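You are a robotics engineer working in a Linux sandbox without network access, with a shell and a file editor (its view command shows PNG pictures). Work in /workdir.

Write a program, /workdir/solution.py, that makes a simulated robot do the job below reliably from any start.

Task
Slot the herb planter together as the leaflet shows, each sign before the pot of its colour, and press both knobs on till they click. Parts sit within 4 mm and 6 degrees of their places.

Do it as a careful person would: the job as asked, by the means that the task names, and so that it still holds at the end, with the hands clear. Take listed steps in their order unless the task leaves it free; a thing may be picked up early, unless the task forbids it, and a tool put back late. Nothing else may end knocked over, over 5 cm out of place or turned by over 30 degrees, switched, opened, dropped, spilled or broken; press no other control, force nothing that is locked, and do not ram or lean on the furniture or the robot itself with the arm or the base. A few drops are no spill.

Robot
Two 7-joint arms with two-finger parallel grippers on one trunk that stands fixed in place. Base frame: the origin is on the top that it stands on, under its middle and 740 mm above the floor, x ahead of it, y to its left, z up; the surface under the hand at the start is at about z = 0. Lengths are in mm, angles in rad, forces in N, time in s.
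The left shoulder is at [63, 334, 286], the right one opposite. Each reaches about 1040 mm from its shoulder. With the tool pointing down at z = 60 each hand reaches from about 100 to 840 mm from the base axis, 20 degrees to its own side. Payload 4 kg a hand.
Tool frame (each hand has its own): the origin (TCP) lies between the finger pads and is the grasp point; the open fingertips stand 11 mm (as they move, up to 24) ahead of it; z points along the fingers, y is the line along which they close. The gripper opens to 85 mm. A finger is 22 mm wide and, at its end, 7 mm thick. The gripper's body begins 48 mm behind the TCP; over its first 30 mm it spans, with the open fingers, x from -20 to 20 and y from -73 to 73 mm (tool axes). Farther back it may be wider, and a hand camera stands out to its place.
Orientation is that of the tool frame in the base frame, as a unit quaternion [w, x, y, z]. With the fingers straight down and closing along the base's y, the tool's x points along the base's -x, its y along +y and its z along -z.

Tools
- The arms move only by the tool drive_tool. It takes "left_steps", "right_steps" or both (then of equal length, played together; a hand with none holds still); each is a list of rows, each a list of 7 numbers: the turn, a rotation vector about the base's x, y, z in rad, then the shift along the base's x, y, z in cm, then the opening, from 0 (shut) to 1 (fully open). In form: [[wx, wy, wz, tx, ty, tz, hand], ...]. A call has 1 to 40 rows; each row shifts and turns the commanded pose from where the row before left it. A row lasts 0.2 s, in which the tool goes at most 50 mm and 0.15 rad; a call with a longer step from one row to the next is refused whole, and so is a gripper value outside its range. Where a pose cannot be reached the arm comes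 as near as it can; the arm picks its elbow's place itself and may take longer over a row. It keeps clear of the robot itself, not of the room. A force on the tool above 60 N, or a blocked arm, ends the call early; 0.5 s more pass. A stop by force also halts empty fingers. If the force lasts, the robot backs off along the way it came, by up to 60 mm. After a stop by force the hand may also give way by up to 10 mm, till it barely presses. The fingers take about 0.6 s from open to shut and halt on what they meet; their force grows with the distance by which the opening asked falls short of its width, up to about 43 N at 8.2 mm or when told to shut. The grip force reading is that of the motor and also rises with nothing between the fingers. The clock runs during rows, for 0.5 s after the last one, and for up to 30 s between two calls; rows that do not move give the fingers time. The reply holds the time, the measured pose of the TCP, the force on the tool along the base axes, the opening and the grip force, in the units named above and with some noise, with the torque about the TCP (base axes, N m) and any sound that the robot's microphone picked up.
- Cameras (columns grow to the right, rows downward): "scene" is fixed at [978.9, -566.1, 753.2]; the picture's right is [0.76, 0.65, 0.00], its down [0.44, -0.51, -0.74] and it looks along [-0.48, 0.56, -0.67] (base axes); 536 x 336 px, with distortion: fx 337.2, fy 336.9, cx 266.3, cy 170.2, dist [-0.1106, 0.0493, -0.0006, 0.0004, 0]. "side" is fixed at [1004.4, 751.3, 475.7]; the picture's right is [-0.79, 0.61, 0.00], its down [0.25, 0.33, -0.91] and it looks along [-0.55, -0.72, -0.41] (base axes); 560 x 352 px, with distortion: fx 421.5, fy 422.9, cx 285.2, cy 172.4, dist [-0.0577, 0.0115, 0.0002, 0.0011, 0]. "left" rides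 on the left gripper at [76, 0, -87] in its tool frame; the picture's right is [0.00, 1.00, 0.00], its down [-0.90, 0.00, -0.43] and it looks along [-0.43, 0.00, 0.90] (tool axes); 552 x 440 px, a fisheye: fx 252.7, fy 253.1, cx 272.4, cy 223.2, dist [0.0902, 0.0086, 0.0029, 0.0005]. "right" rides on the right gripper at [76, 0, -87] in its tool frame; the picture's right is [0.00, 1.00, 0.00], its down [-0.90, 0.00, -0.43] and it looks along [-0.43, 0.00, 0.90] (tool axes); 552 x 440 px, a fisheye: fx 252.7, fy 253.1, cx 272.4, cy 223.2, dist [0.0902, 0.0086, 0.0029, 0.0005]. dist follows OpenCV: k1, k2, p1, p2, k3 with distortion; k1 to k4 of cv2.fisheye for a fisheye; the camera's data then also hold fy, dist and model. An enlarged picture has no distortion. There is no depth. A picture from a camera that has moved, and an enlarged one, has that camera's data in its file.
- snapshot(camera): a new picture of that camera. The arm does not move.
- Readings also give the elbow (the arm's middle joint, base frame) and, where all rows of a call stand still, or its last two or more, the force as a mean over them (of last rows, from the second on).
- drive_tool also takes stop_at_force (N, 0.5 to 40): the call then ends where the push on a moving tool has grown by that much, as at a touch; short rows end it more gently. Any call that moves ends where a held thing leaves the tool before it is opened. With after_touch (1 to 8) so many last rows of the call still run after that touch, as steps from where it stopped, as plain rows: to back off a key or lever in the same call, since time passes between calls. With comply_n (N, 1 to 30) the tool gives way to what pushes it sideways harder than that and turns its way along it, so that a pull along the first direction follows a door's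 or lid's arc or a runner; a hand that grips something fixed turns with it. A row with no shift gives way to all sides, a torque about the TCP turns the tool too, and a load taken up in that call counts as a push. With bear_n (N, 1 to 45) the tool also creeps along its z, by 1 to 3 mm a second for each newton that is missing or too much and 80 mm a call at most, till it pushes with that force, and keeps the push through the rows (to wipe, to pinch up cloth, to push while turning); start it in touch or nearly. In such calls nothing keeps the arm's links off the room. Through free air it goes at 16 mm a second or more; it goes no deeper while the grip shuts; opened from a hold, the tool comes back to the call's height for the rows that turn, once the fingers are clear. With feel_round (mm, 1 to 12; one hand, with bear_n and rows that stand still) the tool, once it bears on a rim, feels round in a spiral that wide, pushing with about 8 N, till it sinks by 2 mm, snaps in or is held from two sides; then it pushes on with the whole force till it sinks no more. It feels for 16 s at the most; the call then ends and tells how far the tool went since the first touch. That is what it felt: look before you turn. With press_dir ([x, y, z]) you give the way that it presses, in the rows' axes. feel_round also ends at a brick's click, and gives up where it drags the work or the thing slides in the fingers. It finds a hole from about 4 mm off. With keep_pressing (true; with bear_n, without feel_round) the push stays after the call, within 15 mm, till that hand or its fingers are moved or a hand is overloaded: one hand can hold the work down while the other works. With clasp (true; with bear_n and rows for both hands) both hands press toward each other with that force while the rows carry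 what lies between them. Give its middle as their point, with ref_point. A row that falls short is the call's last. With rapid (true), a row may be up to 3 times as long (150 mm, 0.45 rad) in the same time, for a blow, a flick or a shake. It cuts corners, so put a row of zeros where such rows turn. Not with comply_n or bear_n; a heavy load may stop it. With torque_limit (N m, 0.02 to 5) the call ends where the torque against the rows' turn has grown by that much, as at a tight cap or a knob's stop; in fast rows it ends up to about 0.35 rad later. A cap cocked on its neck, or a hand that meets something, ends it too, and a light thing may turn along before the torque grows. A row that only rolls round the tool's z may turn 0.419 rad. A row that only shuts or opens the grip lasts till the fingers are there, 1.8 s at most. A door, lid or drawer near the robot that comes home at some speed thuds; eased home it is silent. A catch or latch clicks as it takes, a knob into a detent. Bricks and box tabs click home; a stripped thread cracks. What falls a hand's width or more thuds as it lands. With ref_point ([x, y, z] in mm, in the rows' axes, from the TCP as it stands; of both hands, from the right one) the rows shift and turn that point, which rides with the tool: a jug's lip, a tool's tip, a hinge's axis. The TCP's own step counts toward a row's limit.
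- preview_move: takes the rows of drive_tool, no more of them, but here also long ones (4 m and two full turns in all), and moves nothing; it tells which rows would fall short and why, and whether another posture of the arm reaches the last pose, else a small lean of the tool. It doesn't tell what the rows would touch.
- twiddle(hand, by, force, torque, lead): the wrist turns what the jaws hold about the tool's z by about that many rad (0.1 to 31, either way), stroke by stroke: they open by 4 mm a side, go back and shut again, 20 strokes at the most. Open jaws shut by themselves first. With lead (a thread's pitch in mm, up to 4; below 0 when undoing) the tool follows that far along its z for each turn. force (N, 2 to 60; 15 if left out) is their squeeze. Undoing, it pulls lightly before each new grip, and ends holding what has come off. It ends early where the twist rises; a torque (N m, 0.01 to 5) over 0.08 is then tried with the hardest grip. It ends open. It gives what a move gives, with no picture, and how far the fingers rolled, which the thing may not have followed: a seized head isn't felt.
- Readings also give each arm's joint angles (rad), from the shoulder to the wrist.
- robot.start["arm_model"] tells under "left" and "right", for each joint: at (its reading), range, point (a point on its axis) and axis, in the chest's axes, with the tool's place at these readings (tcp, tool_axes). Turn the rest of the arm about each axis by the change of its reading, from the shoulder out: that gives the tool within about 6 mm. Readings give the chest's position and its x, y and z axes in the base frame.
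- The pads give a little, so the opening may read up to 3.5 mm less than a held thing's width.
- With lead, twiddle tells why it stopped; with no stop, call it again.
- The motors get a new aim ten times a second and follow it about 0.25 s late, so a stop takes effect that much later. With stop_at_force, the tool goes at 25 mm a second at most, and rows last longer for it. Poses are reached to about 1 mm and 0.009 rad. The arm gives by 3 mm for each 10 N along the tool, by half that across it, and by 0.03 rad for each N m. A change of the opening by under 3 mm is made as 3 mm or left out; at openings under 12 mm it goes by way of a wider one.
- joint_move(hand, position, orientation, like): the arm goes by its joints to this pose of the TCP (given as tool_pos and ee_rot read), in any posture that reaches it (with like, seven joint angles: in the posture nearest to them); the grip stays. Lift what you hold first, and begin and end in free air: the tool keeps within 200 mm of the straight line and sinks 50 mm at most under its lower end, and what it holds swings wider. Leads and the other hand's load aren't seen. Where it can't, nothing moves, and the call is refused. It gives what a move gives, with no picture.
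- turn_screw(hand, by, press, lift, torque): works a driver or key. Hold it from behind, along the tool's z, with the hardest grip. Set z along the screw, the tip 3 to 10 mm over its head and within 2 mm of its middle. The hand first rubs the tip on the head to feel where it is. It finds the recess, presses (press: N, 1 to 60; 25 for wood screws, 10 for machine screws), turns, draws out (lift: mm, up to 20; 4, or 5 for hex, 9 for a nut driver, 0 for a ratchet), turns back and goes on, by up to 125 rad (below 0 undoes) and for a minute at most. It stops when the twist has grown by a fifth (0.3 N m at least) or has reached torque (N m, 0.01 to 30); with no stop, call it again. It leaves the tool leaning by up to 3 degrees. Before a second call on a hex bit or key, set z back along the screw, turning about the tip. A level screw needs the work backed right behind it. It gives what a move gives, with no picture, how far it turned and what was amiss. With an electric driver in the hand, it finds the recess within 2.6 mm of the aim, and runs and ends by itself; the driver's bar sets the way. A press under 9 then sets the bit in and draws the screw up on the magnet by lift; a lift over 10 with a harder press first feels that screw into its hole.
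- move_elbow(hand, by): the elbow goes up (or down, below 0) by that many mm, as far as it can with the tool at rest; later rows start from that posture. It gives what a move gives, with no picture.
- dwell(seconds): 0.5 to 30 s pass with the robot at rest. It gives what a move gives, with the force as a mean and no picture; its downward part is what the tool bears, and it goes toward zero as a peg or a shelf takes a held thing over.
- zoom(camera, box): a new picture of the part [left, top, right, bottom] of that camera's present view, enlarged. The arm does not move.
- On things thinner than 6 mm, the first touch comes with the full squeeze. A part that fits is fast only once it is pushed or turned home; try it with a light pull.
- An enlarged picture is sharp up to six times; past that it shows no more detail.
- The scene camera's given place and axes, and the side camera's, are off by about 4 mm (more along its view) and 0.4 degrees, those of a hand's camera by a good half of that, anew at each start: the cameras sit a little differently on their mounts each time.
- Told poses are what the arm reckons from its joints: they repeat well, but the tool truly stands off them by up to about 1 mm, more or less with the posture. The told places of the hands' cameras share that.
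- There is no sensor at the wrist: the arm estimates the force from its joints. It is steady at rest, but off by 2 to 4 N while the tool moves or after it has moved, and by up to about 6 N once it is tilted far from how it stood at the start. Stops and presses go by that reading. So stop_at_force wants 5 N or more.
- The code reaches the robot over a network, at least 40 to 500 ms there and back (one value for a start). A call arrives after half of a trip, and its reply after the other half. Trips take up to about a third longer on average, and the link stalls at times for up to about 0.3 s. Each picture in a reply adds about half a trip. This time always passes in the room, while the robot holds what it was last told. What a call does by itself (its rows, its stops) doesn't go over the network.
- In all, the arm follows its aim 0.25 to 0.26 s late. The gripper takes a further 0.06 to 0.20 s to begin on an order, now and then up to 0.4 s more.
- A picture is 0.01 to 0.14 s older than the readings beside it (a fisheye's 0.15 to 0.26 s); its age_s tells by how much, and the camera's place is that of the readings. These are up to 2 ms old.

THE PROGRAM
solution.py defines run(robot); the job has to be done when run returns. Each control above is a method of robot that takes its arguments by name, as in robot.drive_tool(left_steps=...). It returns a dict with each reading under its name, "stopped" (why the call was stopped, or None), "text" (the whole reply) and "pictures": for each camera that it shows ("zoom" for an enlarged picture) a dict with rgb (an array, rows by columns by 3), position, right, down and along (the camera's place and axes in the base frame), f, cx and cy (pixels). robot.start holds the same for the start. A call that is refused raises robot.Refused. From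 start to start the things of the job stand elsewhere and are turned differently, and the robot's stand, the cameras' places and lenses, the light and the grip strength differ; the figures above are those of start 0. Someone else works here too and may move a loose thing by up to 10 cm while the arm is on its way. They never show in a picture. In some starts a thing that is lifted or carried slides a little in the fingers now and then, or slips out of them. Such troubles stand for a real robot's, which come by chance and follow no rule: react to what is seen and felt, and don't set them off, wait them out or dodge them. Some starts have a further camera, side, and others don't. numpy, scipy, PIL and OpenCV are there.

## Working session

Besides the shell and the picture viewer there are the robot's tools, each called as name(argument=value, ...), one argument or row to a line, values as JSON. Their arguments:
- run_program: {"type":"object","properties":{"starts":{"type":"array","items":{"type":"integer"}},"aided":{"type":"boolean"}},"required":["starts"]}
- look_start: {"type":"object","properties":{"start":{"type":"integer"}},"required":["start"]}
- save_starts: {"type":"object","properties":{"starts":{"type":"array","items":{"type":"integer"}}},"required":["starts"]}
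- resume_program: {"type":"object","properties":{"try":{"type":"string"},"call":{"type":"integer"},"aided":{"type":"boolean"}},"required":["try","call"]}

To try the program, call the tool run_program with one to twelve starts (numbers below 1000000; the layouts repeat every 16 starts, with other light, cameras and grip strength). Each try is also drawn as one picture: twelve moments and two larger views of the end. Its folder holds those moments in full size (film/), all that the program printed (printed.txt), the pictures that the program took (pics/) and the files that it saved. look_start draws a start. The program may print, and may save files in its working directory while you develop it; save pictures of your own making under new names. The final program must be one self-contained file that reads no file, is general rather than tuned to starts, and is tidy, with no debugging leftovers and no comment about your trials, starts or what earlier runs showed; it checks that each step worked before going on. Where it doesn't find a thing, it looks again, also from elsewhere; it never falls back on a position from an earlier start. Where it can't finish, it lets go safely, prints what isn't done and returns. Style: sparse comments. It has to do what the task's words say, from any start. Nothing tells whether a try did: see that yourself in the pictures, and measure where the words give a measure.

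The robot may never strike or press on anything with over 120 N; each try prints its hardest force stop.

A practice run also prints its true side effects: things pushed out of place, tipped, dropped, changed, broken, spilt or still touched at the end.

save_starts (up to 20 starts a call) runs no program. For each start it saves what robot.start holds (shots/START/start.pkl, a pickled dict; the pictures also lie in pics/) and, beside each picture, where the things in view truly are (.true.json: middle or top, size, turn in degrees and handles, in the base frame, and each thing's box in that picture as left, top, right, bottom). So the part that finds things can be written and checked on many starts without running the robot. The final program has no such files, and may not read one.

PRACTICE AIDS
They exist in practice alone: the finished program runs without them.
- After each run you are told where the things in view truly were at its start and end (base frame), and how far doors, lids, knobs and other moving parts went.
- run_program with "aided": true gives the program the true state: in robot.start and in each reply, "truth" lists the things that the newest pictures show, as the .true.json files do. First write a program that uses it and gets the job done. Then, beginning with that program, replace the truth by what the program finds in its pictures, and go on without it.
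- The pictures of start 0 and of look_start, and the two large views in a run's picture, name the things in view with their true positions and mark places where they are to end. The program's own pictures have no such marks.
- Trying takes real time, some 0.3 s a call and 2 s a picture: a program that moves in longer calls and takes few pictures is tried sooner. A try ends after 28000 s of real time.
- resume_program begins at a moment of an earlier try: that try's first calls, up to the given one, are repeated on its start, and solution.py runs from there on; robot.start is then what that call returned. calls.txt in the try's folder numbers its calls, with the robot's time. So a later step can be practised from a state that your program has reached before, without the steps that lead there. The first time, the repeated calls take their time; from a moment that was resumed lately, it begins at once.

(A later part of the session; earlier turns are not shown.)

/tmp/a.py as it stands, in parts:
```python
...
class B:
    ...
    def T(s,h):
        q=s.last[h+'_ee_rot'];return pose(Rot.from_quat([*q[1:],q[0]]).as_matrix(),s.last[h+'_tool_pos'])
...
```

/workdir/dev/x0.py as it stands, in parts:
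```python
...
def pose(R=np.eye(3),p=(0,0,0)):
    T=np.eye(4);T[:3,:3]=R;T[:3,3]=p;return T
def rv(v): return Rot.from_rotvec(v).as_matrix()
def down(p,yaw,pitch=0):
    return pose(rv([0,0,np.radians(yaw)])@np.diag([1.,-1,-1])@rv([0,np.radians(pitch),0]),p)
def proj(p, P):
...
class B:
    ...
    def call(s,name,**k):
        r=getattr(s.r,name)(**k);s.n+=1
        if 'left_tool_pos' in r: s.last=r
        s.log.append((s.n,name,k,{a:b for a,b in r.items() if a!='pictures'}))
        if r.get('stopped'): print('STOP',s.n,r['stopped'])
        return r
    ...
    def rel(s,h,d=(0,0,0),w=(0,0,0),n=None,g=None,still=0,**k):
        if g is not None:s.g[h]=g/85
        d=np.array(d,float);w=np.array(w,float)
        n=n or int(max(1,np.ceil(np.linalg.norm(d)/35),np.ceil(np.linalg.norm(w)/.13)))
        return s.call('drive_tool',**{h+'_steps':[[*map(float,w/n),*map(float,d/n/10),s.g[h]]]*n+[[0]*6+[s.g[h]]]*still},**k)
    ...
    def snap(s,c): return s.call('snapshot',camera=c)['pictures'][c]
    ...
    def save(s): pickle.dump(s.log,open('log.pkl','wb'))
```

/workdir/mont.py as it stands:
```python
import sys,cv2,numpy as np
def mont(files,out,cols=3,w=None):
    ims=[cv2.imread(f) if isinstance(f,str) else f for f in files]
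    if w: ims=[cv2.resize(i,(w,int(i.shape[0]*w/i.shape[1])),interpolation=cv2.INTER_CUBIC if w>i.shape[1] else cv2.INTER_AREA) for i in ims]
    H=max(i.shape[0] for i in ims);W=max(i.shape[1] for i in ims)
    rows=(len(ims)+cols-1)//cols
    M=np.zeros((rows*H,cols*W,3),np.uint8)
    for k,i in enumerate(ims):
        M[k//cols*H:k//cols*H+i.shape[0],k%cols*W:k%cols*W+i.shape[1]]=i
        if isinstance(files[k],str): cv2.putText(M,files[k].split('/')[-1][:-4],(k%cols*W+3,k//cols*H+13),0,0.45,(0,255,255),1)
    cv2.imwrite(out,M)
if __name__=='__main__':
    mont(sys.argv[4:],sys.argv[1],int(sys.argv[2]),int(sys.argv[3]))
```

```bash
cd /workdir; cat dev/x0.py - > /tmp/a.py <<'E'
import glob
o=pickle.load(open(glob.glob('runs/005*/**/out.pkl',recursive=True)[0],'rb'))
R0=o[41][6];p0=np.array([500,0,150.]);q0=np.array(o[41][4])
for i,(tag,p,w,tp,q,cp,R,F) in enumerate(o):
    if tag in('away','awayr') or (tag=='rand' and i>14): continue
    e=1000*(Rot.from_matrix(R.T@R0).as_rotvec())
    print(tag,p.round(1),(w*1000).round().astype(int),'e',(np.array(tp)-p0-p).round(1),'rot',e.round(1),((np.array(q)-q0)*1000).round().astype(int))
E
python3 /tmp/a.py | sed 's/  */ /g'
```

```text
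rand [ 2.2 -3.7 -7.3] [0 0 0] e [-0.2 -0.2 0.1] rot [ 3.2 -2. 1.1] [-16 6 -16 14 4 -26 7]
rand [-7.7 5. 6.6] [0 0 0] e [-0.5 -0.9 0.5] rot [ 3.1 -3.7 0.2] [ 27 -15 19 11 -9 3 -9]
rand [1.7 3.7 0.7] [0 0 0] e [-0.4 -0.1 0. ] rot [ 3. -1.8 1.7] [ 8 7 14 -14 -14 7 5]
rand [ 7. 5.1 -8. ] [0 0 0] e [-0.5 -0.2 0.8] rot [ 3. -1.9 0.9] [ 0 27 9 -23 -17 -4 9]
rand [ 5.7 -7.5 3.7] [0 0 0] e [-0.7 -0.3 0.4] rot [ 4.4 -3.1 0.5] [-11 -7 12 0 -9 2 25]
rand [-5.2 5.8 0.7] [0 0 0] e [-0.7 -0.3 0.3] rot [ 2.7 -2.7 1.1] [20 -3 11 7 -9 -5 -9]
rand [-3.2 -1.2 -7.5] [0 0 0] e [-0.9 -0.1 0.5] rot [ 3.5 -2.2 1.4] [ 8 0 5 28 -12 -32 9]
rand [-6. 2.7 2.4] [0 0 0] e [-0.5 -0.4 1. ] rot [ 3.3 -3.3 0.7] [ 17 -12 9 14 -5 -5 -5]
rand [ 1.8 -1.9 8. ] [0 0 0] e [ 0.3 -0.4 0.4] rot [ 3.8 -2.9 0.8] [ -2 -10 9 -9 -5 15 9]
rand [7.7 3. 2.4] [0 0 0] e [-0.6 -0.2 0.8] rot [ 2.8 -2.4 1. ] [ -6 13 7 -37 -9 19 5]
rand [ 3. -1.8 -5.8] [0 0 0] e [-0.1 0.2 0.4] rot [ 3.2 -2.5 1.2] [ -6 7 4 5 -10 -18 12]
rand [ 3.5 0.4 -3. ] [0 0 0] e [-0.3 -0.3 0.5] rot [ 3.1 -2.7 1.1] [-2 7 4 -5 -9 -5 7]
rand [-0.2 6.2 6.9] [0 0 0] e [ 0.2 -0. 0.4] rot [ 3. -3.1 1.2] [ 10 -1 7 -23 -3 19 -9]
rand [-2.3 1.1 -2.9] [0 0 0] e [ 0.1 -0.5 0.1] rot [ 3.5 -2.5 0.9] [ 5 -1 2 11 -5 -16 2]
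rand [ 1.5 -2.6 -1.7] [0 0 0] e [-0.6 -0.4 0.3] rot [ 3.4 -2.5 0.8] [ -4 -1 2 7 -5 -11 9]
back [0. 0. 0.] [0 0 0] e [-0.6 -0.5 0.1] rot [-0. -0. -0.] [0 0 0 0 0 0 0]
back [0. 0. 0.] [0 0 0] e [-0.1 0.4 0.7] rot [ 0.4 -1.6 0.4] [ 0 0 -2 -3 0 0 -2]
back [0. 0. 0.] [0 0 0] e [-0.2 -0.9 -0.3] rot [ 0.4 -1.1 -0.4] [-2 -1 -3 2 2 -5 -2]
back [0. 0. 0.] [0 0 0] e [-0.5 0. 0.2] rot [ 0.7 -0.6 -0. ] [-2 -1 -5 0 2 -2 -3]
back [0. 0. 0.] [0 0 0] e [ 0. -0. 0.4] rot [ 0.9 -1.5 0.4] [-4 0 -5 -2 4 -2 -3]
back [0. 0. 0.] [0 0 0] e [0. 0.1 0.1] rot [ 1.2 -0.4 -0.4] [-4 0 -7 -2 4 -2 -5]
back [0. 0. 0.] [0 0 0] e [-0.3 -0. 0.8] rot [ 0.7 -1.8 0.1] [-4 -1 -9 0 5 -4 -5]
back [0. 0. 0.] [0 0 0] e [-0.5 -0.4 0.1] rot [ 1.1 -0.9 -0.2] [ -6 -1 -10 2 7 -5 -7]
back [0. 0. 0.] [0 0 0] e [-1.1 0. -0.1] rot [ 0.7 -0.6 0.9] [ 8 0 14 2 -12 0 9]
back [0. 0. 0.] [0 0 0] e [-0.3 -0.3 0.6] rot [ 0.5 -1.2 0.2] [ 6 0 12 0 -10 2 7]
back [0. 0. 0.] [0 0 0] e [ 0.2 0.1 -0.3] rot [ 0.1 -0.6 0.1] [ 5 4 11 -3 -9 0 5]
back [0. 0. 0.] [0 0 0] e [ 0.3 0.2 -0.3] rot [-0.1 -0.7 0.3] [ 5 2 9 -3 -7 0 5]
backr [0. 0. 0.] [0 0 0] e [ 0.2 -0.2 0.6] rot [-0. -0.6 -1.6] [ 3 0 7 -3 -5 2 2]
backr [0. 0. 0.] [0 0 0] e [-0.2 0.5 1. ] rot [-1.5 -2.2 0.7] [ 5 0 5 -3 -2 2 0]
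backr [0. 0. 0.] [0 0 0] e [ 0. -0.1 0.1] rot [-2.1 -1.6 1.5] [ 3 2 4 -3 -2 0 0]
backr [0. 0. 0.] [0 0 0] e [ 0. -0.5 0.5] rot [2.4 2.1 0. ] [-4 0 -2 -3 -3 2 2]
backr [0. 0. 0.] [0 0 0] e [ 0.2 -0.1 0.1] rot [-2.5 -2.1 -1.3] [ 1 2 0 -3 2 0 -5]
backr [0. 0. 0.] [0 0 0] e [-0.3 0.4 0.7] rot [ 0.7 -3.6 2.8] [ 0 -1 -3 2 4 -5 -2]
backr [0. 0. 0.] [0 0 0] e [ 0.5 -0.5 0. ] rot [ 0.6 -0.5 -1.8] [-4 0 -5 -3 2 -2 -3]
backr [0. 0. 0.] [0 0 0] e [-0.2 -0. 0. ] rot [-4.5 -2.1 5.2] [ 0 2 -7 -3 9 0 -5]
backr [0. 0. 0.] [0 0 0] e [-0.3 0. 0.8] rot [-0.8 -1.1 -0.5] [-4 0 -9 -3 7 0 -7]
backr [0. 0. 0.] [0 0 0] e [ 0.3 -0.6 0. ] rot [ 1.6 -4.2 -1.3] [ -6 -1 -10 2 7 -9 -7]
backr [0. 0. 0.] [0 0 0] e [ 0.5 -1. 0.5] rot [-0.5 -3.1 -0.4] [ 10 0 19 0 -12 0 7]
backr [0. 0. 0.] [0 0 0] e [-0.2 -0.2 0.3] rot [-2.5 -1. 4.8] [10 2 16 -3 -9 2 5]
yaw [0. 0. 0.] [0 0 0] e [-0.2 -0.3 0.2] rot [-2.3 -0.6 4.3] [ 8 4 14 -3 -9 3 9]
yaw [0. 0. 0.] [0 0 2] e [-0.1 -0.3 0.4] rot [-2.1 -0.9 4.2] [ 8 2 14 -3 -9 3 9]
yaw [0. 0. 0.] [0 0 4] e [-0.1 -0.3 0.3] rot [-2.2 -0.8 4.2] [ 8 2 14 -3 -9 3 9]
yaw [0. 0. 0.] [0 0 6] e [-0.1 -0.3 0.3] rot [-2.2 -0.8 4.2] [ 8 2 14 -3 -9 3 9]
yaw [0. 0. 0.] [0 0 8] e [-0.1 -0.3 0.3] rot [-2.2 -0.8 4.2] [ 8 2 14 -3 -9 3 9]
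yaw [0. 0. 0.] [ 0 0 10] e [-0.1 -0.3 0.3] rot [-2.1 -1. 12.8] [ 6 2 12 -3 -7 2 16]
yaw [0. 0. 0.] [ 0 0 12] e [-0.1 -0.3 0.3] rot [-2.1 -1. 12.7] [ 6 2 12 -3 -7 2 16]
yaw [0. 0. 0.] [ 0 0 14] e [-0.1 -0.3 0.3] rot [-2.1 -0.9 12.7] [ 6 2 12 -3 -7 2 16]
yaw [0. 0. 0.] [ 0 0 16] e [-0.1 -0.3 0.3] rot [-2.2 -0.9 12.7] [ 6 2 12 -3 -7 2 16]
yaw [0. 0. 0.] [ 0 0 18] e [-0.1 -0.3 0.2] rot [-2.5 -0.9 21.2] [ 6 2 9 -3 -5 2 23]
yaw [0. 0. 0.] [ 0 0 20] e [-0.1 -0.3 0.3] rot [-2.5 -1. 21.4] [ 6 2 9 -3 -5 2 23]
yaw [0. 0. 0.] [ 0 0 22] e [-0.1 -0.3 0.2] rot [-2.5 -0.9 21.4] [ 6 2 9 -3 -5 2 23]
yaw [0. 0. 0.] [ 0 0 24] e [-0.1 -0.3 0.3] rot [-2.5 -1. 21.4] [ 6 2 9 -3 -5 2 23]
yaw [0. 0. 0.] [ 0 0 26] e [-0.1 -0.3 0.2] rot [-2.5 -1. 21.4] [ 6 2 9 -3 -5 2 23]
yaw [0. 0. 0.] [ 0 0 28] e [-0.1 -0.3 0.2] rot [-2.2 -0.8 30. ] [ 5 2 7 -3 -3 2 30]
yaw [0. 0. 0.] [ 0 0 28] e [-0.1 -0.3 0.2] rot [-2.2 -0.8 30. ] [ 5 2 7 -3 -3 2 30]
yaw [0. 0. 0.] [ 0 0 26] e [-0.1 -0.3 0.2] rot [-2.2 -0.8 29.9] [ 5 2 7 -3 -3 2 30]
yaw [0. 0. 0.] [ 0 0 24] e [-0.1 -0.3 0.2] rot [-2.2 -0.8 30. ] [ 5 2 7 -3 -3 2 30]
yaw [0. 0. 0.] [ 0 0 22] e [-0.2 -0.3 0.2] rot [-2.1 -0.8 21.4] [ 6 2 9 -3 -5 2 23]
yaw [0. 0. 0.] [ 0 0 20] e [-0.1 -0.3 0.2] rot [-2. -0.8 21.4] [ 6 2 9 -3 -5 2 23]
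yaw [0. 0. 0.] [ 0 0 18] e [-0.1 -0.3 0.2] rot [-2. -0.8 21.4] [ 6 2 9 -3 -5 2 23]
yaw [0. 0. 0.] [ 0 0 16] e [-0.1 -0.3 0.2] rot [-2. -0.8 21.4] [ 6 2 9 -3 -5 2 23]
yaw [0. 0. 0.] [ 0 0 14] e [-0.1 -0.3 0.2] rot [-2.1 -0.9 12.8] [ 6 2 11 -3 -7 2 16]
yaw [0. 0. 0.] [ 0 0 12] e [-0.1 -0.3 0.1] rot [-2.1 -0.8 12.6] [ 6 2 11 -3 -7 2 16]
yaw [0. 0. 0.] [ 0 0 10] e [-0.1 -0.3 0.2] rot [-2.1 -0.9 12.6] [ 6 2 11 -3 -7 2 16]
yaw [0. 0. 0.] [0 0 8] e [-0.1 -0.3 0.1] rot [-2.1 -0.9 12.6] [ 6 2 11 -3 -7 2 16]
yaw [0. 0. 0.] [0 0 6] e [-0.1 -0.3 0.1] rot [-2.1 -0.9 12.7] [ 6 2 11 -3 -7 2 16]
yaw [0. 0. 0.] [0 0 4] e [-0.2 -0.3 0.1] rot [-2.5 -0.8 3.9] [ 8 4 14 -3 -9 2 7]
yaw [0. 0. 0.] [0 0 2] e [-0.1 -0.3 0.1] rot [-2.5 -0.8 4. ] [ 8 4 14 -3 -9 2 7]
yaw [0. 0. 0.] [0 0 0] e [-0.1 -0.3 0.1] rot [-2.4 -0.9 4. ] [ 8 4 14 -3 -9 2 7]
roll [0. 0. 0.] [0 0 0] e [-0.1 -0.3 0.1] rot [-2.5 -0.9 4. ] [ 8 4 14 -3 -9 2 7]
roll [0. 0. 0.] [2 0 0] e [-0.1 -0.3 0.1] rot [-2.4 -0.9 4. ] [ 8 4 14 -3 -9 2 7]
roll [0. 0. 0.] [4 0 0] e [-0.1 -0.3 0.1] rot [-2.4 -0.8 4. ] [ 8 4 14 -3 -9 2 7]
roll [0. 0. 0.] [6 0 0] e [-0.1 -0.5 0. ] rot [10.3 -1.2 3.7] [ 1 -3 7 7 -16 -11 18]
roll [0. 0. 0.] [8 0 0] e [-0.1 -0.4 0.2] rot [10. -1.3 3.9] [ 1 -3 9 7 -16 -11 16]
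roll [0. 0. 0.] [10 0 0] e [-0.1 -0.5 0.1] rot [ 9.9 -1.2 3.9] [ 1 -3 9 7 -16 -11 16]
roll [0. 0. 0.] [12 0 0] e [-0.1 -0.5 0.1] rot [ 9.9 -1.3 3.9] [ 1 -3 9 7 -16 -11 16]
roll [0. 0. 0.] [14 0 0] e [-0.1 -0.4 0.1] rot [10. -1.3 3.9] [ 1 -3 9 7 -16 -11 16]
roll [0. 0. 0.] [16 0 0] e [-0.1 -0.5 0.1] rot [ 9.9 -1.2 3.9] [ 1 -3 9 7 -16 -11 16]
roll [0. 0. 0.] [18 0 0] e [-0.1 -0.5 0.1] rot [ 9.9 -1.3 3.9] [ 1 -3 9 7 -16 -11 16]
roll [0. 0. 0.] [20 0 0] e [-0.1 -0.4 0.2] rot [22.7 -2.3 3.5] [ -6 -8 4 18 -24 -21 25]
roll [0. 0. 0.] [22 0 0] e [ 0. -0.3 0.2] rot [22.1 -2.3 3.8] [ -6 -8 4 18 -23 -21 25]
roll [0. 0. 0.] [24 0 0] e [ 0. -0.3 0.2] rot [22.2 -2.3 3.8] [ -6 -8 4 18 -23 -21 25]
roll [0. 0. 0.] [26 0 0] e [-0.1 -0.3 0.2] rot [22.2 -2.3 3.8] [ -6 -8 4 18 -23 -21 25]
roll [0. 0. 0.] [28 0 0] e [-0.1 -0.3 0.2] rot [22.2 -2.3 3.8] [ -6 -8 4 18 -23 -21 25]
roll [0. 0. 0.] [28 0 0] e [-0.1 -0.3 0.2] rot [22.2 -2.3 3.8] [ -6 -8 4 18 -23 -21 25]
roll [0. 0. 0.] [26 0 0] e [-0.1 -0.3 0.2] rot [22.2 -2.3 3.8] [ -6 -8 4 18 -23 -21 25]
roll [0. 0. 0.] [24 0 0] e [-0.1 -0.3 0.2] rot [22.2 -2.3 3.8] [ -6 -8 4 18 -23 -21 25]
roll [0. 0. 0.] [22 0 0] e [-0.1 -0.3 0.2] rot [22.2 -2.3 3.8] [ -6 -8 4 18 -23 -21 25]
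roll [0. 0. 0.] [20 0 0] e [-0.1 -0.3 0.2] rot [22.2 -2.3 3.8] [ -6 -8 4 18 -23 -21 25]
roll [0. 0. 0.] [18 0 0] e [-0.1 -0.3 0.2] rot [22.2 -2.3 3.8] [ -6 -8 4 18 -23 -21 25]
roll [0. 0. 0.] [16 0 0] e [-0.1 -0.3 0.2] rot [22.2 -2.3 3.8] [ -6 -8 4 18 -23 -21 25]
roll [0. 0. 0.] [14 0 0] e [-0.1 -0.3 0.1] rot [ 9.3 -2. 4.1] [ 1 -3 9 7 -16 -9 16]
roll [0. 0. 0.] [12 0 0] e [ 0. -0.2 0.2] rot [ 9.8 -2.1 3.8] [ 1 -3 7 7 -16 -9 16]
roll [0. 0. 0.] [10 0 0] e [ 0. -0.2 0.3] rot [ 9.8 -2.1 3.8] [ 1 -3 7 7 -16 -9 16]
roll [0. 0. 0.] [8 0 0] e [ 0. -0.2 0.2] rot [ 9.8 -2.1 3.8] [ 1 -3 7 7 -16 -9 16]
roll [0. 0. 0.] [6 0 0] e [ 0. -0.2 0.2] rot [ 9.8 -2.1 3.8] [ 1 -3 7 7 -16 -9 16]
roll [0. 0. 0.] [4 0 0] e [ 0. -0.2 0.2] rot [ 9.8 -2.1 3.8] [ 1 -3 7 7 -16 -9 16]
roll [0. 0. 0.] [2 0 0] e [ 0.4 -0.6 0. ] rot [ 1. -1.7 2.8] [ 5 2 12 0 -9 0 9]
roll [0. 0. 0.] [0 0 0] e [ 0.4 -0.4 0.4] rot [ 2. -1.8 2.9] [ 5 0 11 0 -10 -2 9]
down [0. 0. 0.] [0 0 0] e [ 0.4 -0.4 0.3] rot [ 1.9 -1.7 2.9] [ 5 0 11 0 -10 -2 9]
down [ 0. 0. -2.] [0 0 0] e [ 0.2 -0.4 -0.1] rot [ 1.6 -1.5 2.9] [ 5 4 11 4 -10 -7 11]
down [ 0. 0. -4.] [0 0 0] e [ 0.1 -0.7 0. ] rot [ 1.9 -1.4 2.9] [ 3 6 9 5 -12 -12 11]
down [ 0. 0. -6.] [0 0 0] e [ 0.1 -0.4 -0.1] rot [ 1.7 -1.5 2.9] [ 3 7 9 9 -12 -18 12]
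down [ 0. 0. -8.] [0 0 0] e [ 0. -0.6 0.1] rot [ 1.9 -1.4 3.1] [ 3 11 7 12 -14 -23 12]
down [ 0. 0. -10.] [0 0 0] e [ 0. -0.4 0.2] rot [ 1.6 -1.5 3. ] [ 3 13 7 14 -14 -26 14]
down [ 0. 0. -12.] [0 0 0] e [ 0.1 -0.6 0.9] rot [ 1.8 -1.8 2.9] [ 3 14 5 16 -14 -30 14]
down [ 0. 0. -14.] [0 0 0] e [ 0. -0.5 0.7] rot [ 2. -1.4 2.8] [ 3 16 5 19 -16 -35 14]
down [ 0. 0. -16.] [0 0 0] e [ 0.3 -0.4 0.3] rot [ 1.6 -1.7 3. ] [ 1 20 4 21 -16 -40 16]
down [ 0. 0. -18.] [0 0 0] e [ 0.1 -0.5 0.3] rot [ 1.9 -1.8 3. ] [ 1 21 4 23 -17 -46 16]
down [ 0. 0. -20.] [0 0 0] e [ 0.1 -0.6 0. ] rot [ 1.6 -1.2 3.1] [ 1 25 2 26 -17 -51 18]
down [ 0. 0. -22.] [0 0 0] e [ 0.1 -0.6 -0.2] rot [ 1.5 -1.2 3.1] [ 0 27 2 28 -19 -56 18]
down [ 0. 0. -24.] [0 0 0] e [ 0.1 -0.6 0.2] rot [ 1.6 -1.4 3. ] [ 0 28 0 32 -19 -60 18]
down [ 0. 0. -26.] [0 0 0] e [-0.1 -0.8 0.7] rot [ 1.8 -1.4 2.7] [ 0 30 0 33 -19 -65 19]
down [ 0. 0. -28.] [0 0 0] e [-0.2 -0.9 0.3] rot [ 1.5 -1.4 2.7] [ 0 33 -2 37 -21 -70 19]
```

```bash
cd /workdir
cat >> dev/x0.py <<'E'
FLIP=np.diag([1.,-1,-1])
CAM=pose(np.array([[0,1,0],[-.9027,0,-.4303],[-.4303,0,.9027]]).T,[76,0,-87])
def split(R,h):
    M=R@FLIP;z=M[:,2];ax=np.cross([0,0,1],z);n=np.linalg.norm(ax)
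    t=ax/max(n,1e-12)*np.arctan2(n,z[2]);Y=rv(-t)@M
    y=np.arctan2(Y[1,0],Y[0,0]);mid=.4 if h=='right' else -.4
    return (y-mid+np.pi)%(2*np.pi)-np.pi+mid,t
def path(h,A,Bt,g):
    y0,t0=split(A[:3,:3],h);y1,t1=split(Bt[:3,:3],h)
    n=int(max(1,np.ceil(np.linalg.norm(Bt[:3,3]-A[:3,3])/35),np.ceil((abs(y1-y0)+np.linalg.norm(t1-t0))/.14)))
    rows=[];Rp=A[:3,:3]
    for i in range(1,n+1):
        R=rv(t0+(t1-t0)*i/n)@rv([0,0,y0+(y1-y0)*i/n])@FLIP
        rows.append([*map(float,Rot.from_matrix(R@Rp.T).as_rotvec()),*map(float,(Bt[:3,3]-A[:3,3])/n/10),g]);Rp=R
    return rows
def go(s,h,T,g=None):
    if g is not None:s.g[h]=g/85
    s.call('drive_tool',**{h+'_steps':path(h,s.T(h),T,s.g[h])})
    C=s.T(h);e=C[:3,3]-T[:3,3];w=Rot.from_matrix(C[:3,:3]@T[:3,:3].T).as_rotvec()
    if np.abs(e).max()>2 or np.abs(w).max()>.02: print(s.n,h,'err',e,1000*w,'q',s.last[h+'_joint angles'],s.last[h+'_elbow'],s.last['text'][:200])
B.go=go
def look(eye,tgt):
    eye=np.array(eye,float);a=np.array(tgt,float)-eye;a/=np.linalg.norm(a)
    r=np.cross([0,0,1],a);r/=np.linalg.norm(r)
    return pose(np.array([r,np.cross(a,r),a]).T,eye)@np.linalg.inv(CAM)
def hz(s,h,P,rad):
    C=s.T(h)@CAM;p=dict(s.r.start['pictures'][h]);p.update(position=C[:3,3],right=C[:3,0],down=C[:3,1],along=C[:3,2])
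    u,v=proj(p,np.array(P,float))[0];w=max(20,253*rad/np.linalg.norm(P-C[:3,3]))
    return s.call('zoom',camera=h,box=[float(x) for x in(max(0,u-w),max(0,v-w),min(552,u+w),min(440,v+w))])['pictures']['zoom']
B.hz=hz
E
cat dev/x0.py - > solution.py <<'E'
def run(robot):
    b=B(robot);L,R='left','right'
    b.go(R,down([480,-120,280],60));b.go(R,down([520,-300,200],0));b.snap(R)
    b.hz(R,[520,-305,25],140)
    b.go(R,down([590,-305,120],0,-15))
    for y in(-390,-305,-220): b.hz(R,[580,y,26],55)
    for y in(-410,-200): b.hz(R,[488,y,29],30)
    b.go(R,down([430,-26,130],0,-15));b.hz(R,[435,-26,18],130)
    for y in(-130,80): b.hz(R,[435,y,18],55)
    b.go(L,down([480,340,300],-90));b.go(L,down([427,384,220],-4),g=30)
    b.go(L,down([427,384,120],-4));b.rel(L,g=0);print(b.last['left_opening'],b.last['left_grip_force'])
    b.go(L,down([427,384,300],-4));b.snap(L)
    b.go(L,down([500,150,300],0))
    b.go(R,down([500,-100,260],-60))
    b.go(R,look([500,-100,260],[500,150,215]));b.snap(R)
    b.hz(R,[500,150,260],90)
    for P in([530,150,220],[470,150,220],[500,150,320]): b.hz(R,P,45)
    b.go(L,down([500,150,300],-50));b.hz(R,[500,150,215],55)
    b.go(L,down([500,150,300],-90));b.hz(R,[500,150,215],45);b.hz(R,[500,150,320],60)
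    b.go(L,down([500,150,200],-90));b.hz(R,[500,150,225],45);b.hz(R,[500,150,260],110)
    b.go(L,down([500,150,200],0));b.hz(R,[500,150,225],45);b.hz(R,[500,150,260],110)
    b.save()
E
```

```text
(no output)
```

run_program(
  starts=[0],
  aided=true,
)

```text
start 0: the program ran to its end; ended at 48 s after 39 calls; force stops 0; side effects: none; picture: runs/006_start0/film.png
truly, at the start (base frame, mm): planter floor middle [435.0, -26.0, 9.0], turned 90.0 degrees; end panel middle [427.0, 384.0, 81.0], turned 86.0 degrees; side rail middle [445.0, -304.0, 24.0], turned 89.0 degrees; end panel middle [431.0, 432.0, 81.0], turned 86.0 degrees; side rail middle [407.0, -303.0, 24.0], turned 89.0 degrees; planter deck middle [580.0, -307.0, 23.0], turned 89.0 degrees; handle bar middle [488.0, -305.0, 25.0], turned 89.0 degrees; herb pot middle [391.0, 226.0, 37.0], turned 86.0 degrees; basil sign middle [556.0, 210.0, 33.0], turned 86.0 degrees; herb pot middle [398.0, 314.0, 37.0], turned 86.0 degrees; thyme sign middle [548.0, 282.0, 33.0], turned 86.0 degrees; herb pot middle [470.0, 264.0, 37.0], turned 86.0 degrees; sage sign middle [567.0, 353.0, 33.0], turned 86.0 degrees; locking knob middle [642.0, 324.0, 9.0], turned -39.0 degrees; locking knob middle [539.0, 439.0, 15.0], turned 167.0 degrees; pot board middle [488.0, 317.0, 14.0], turned 86.0 degrees
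truly, at the end (base frame, mm): planter floor middle [435.0, -26.0, 9.0], turned 90.0 degrees; end panel middle [427.0, 384.0, 81.0], turned 86.0 degrees; side rail middle [445.0, -304.0, 24.0], turned 89.0 degrees; end panel middle [431.0, 432.0, 81.0], turned 86.0 degrees; side rail middle [407.0, -303.0, 24.0], turned 89.0 degrees; planter deck middle [580.0, -307.0, 23.0], turned 89.0 degrees; handle bar middle [488.0, -305.0, 25.0], turned 89.0 degrees; herb pot middle [391.0, 226.0, 37.0], turned 86.0 degrees; basil sign middle [556.0, 210.0, 33.0], turned 86.0 degrees; herb pot middle [398.0, 314.0, 37.0], turned 86.0 degrees; thyme sign middle [548.0, 282.0, 33.0], turned 86.0 degrees; herb pot middle [470.0, 264.0, 37.0], turned 86.0 degrees; sage sign middle [567.0, 353.0, 33.0], turned 86.0 degrees; locking knob middle [642.0, 324.0, 9.0], turned -39.0 degrees; locking knob middle [539.0, 439.0, 15.0], turned 167.0 degrees; pot board middle [488.0, 317.0, 14.0], turned 86.0 degrees
-0.521, 0.853, 0.001]
left_wrist_force: [0.3, 0.4, -0.3]
left_wrist_torque: [-0.13, 0.39, 0.04]
left_opening: 30.0
left_grip_force: 0
17 left err [ 50.5 -18.6 175.1] [    0.08     2.36 -1966.24] q [0.67, 1.117, 2.117, 1.592, -1.042, 2.046, -3.063] [368.0, 106.0, 465.1] t: 23.5
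left_tool_pos: [477.5, 365.4, 295.1]
left_ee_rot: [0.0, -0.525, 0.851, 0.001]
left_wrist_force: [0.2, 1.0, -1.3]
left_wrist_torque: [-0.16, 0.37, 0.04]
left_opening: 30.0
left_grip_force: 0.0

0.0 34.5
19 left err [ 49.9 -17.8  -4.9] [    0.08     2.36 -1966.24] q [0.668, 1.117, 2.117, 1.593, -1.04, 2.046, -3.06] [368.0, 106.0, 466.0] t: 26.3
left_tool_pos: [476.9, 366.2, 295.1]
left_ee_rot: [0.0, -0.525, 0.851, 0.001]
left_wrist_force: [0.5, 0.8, -1.3]
left_wrist_torque: [-0.32, 0.41, -0.1]
left_opening: 0.0
left_grip_force: 33.9

21 left err [-24.1 215.8  -5.1] [   11.95    -7.17 -2028.82] q [0.675, 1.115, 2.126, 1.609, -1.044, 2.039, -3.061] [366.1, 103.9, 465.8] t: 28.1
left_tool_pos: [475.9, 365.8, 294.9]
left_ee_rot: [0.005, -0.528, 0.849, -0.003]
left_wrist_force: [0.4, 0.1, -1.8]
left_wrist_torque: [-0.05, 0.27, 0.13]
left_opening: 0.0
left_grip_force: 34
29 left err [-25.1 215.1  -6.2] [    6.9    -10.21 -1147.26] q [0.677, 1.119, 2.128, 1.614, -1.044, 2.039, -3.068] [366.1, 103.1, 465.1] t: 39.0
left_tool_pos: [474.9, 365.1, 293.8]
left_ee_rot: [0.005, -0.532, 0.847, -0.003]
left_wrist_force: [0.8, 0.5, -0.9]
left_wrist_torque: [0.03, 0.33, -0.02]
left_opening: 0.0
left_grip_force: 34
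31 left err [-25.5 214.5  -6.5] [   2.85  -11.41 -449.14] q [0.675, 1.126, 2.138, 1.616, -1.047, 2.049, -3.061] [367.8, 103.0, 462.0] t: 41.0
left_tool_pos: [474.5, 364.5, 293.5]
left_ee_rot: [0.005, -0.532, 0.847, -0.003]
left_wrist_force: [0.0, 0.4, 0.0]
left_wrist_torque: [0.02, 0.28, -0.01]
left_opening: 0.0
left_grip_force: 34.
34 left err [-25.7 212.5  91.9] [   2.85  -11.41 -449.14] q [0.681, 1.129, 2.138, 1.621, -1.049, 2.049, -3.063] [366.9, 101.2, 461.0] t: 43.5
left_tool_pos: [474.3, 362.5, 291.9]
left_ee_rot: [0.005, -0.532, 0.847, -0.003]
left_wrist_force: [0.5, 0.4, 0.0]
left_wrist_torque: [-0.07, 0.29, -0.01]
left_opening: 0.0
left_grip_force: 34
37 left err [-26.5 211.9  91. ] [   11.92    -7.15 -2019.92] q [0.682, 1.131, 2.138, 1.627, -1.047, 2.047, -3.061] [367.1, 100.0, 459.9] t: 46.1
left_tool_pos: [473.5, 361.9, 291.0]
left_ee_rot: [0.005, -0.532, 0.847, -0.003]
left_wrist_force: [-0.4, 0.6, 0.5]
left_wrist_torque: [-0.27, 0.15, -0.07]
left_opening: 0.0
left_grip_force: 3
```

```bash
cd /workdir; d=$(ls -d runs/* | tail -1); python3 mont.py /tmp/a.png 4 480 $(ls $d/pics/*.png | grep -v 000_ | head -12);  python3 mont.py /tmp/b.png 4 480 $(ls $d/pics/*.png | grep -v 000_ | tail -n +13)
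```

```text
(no output)
```

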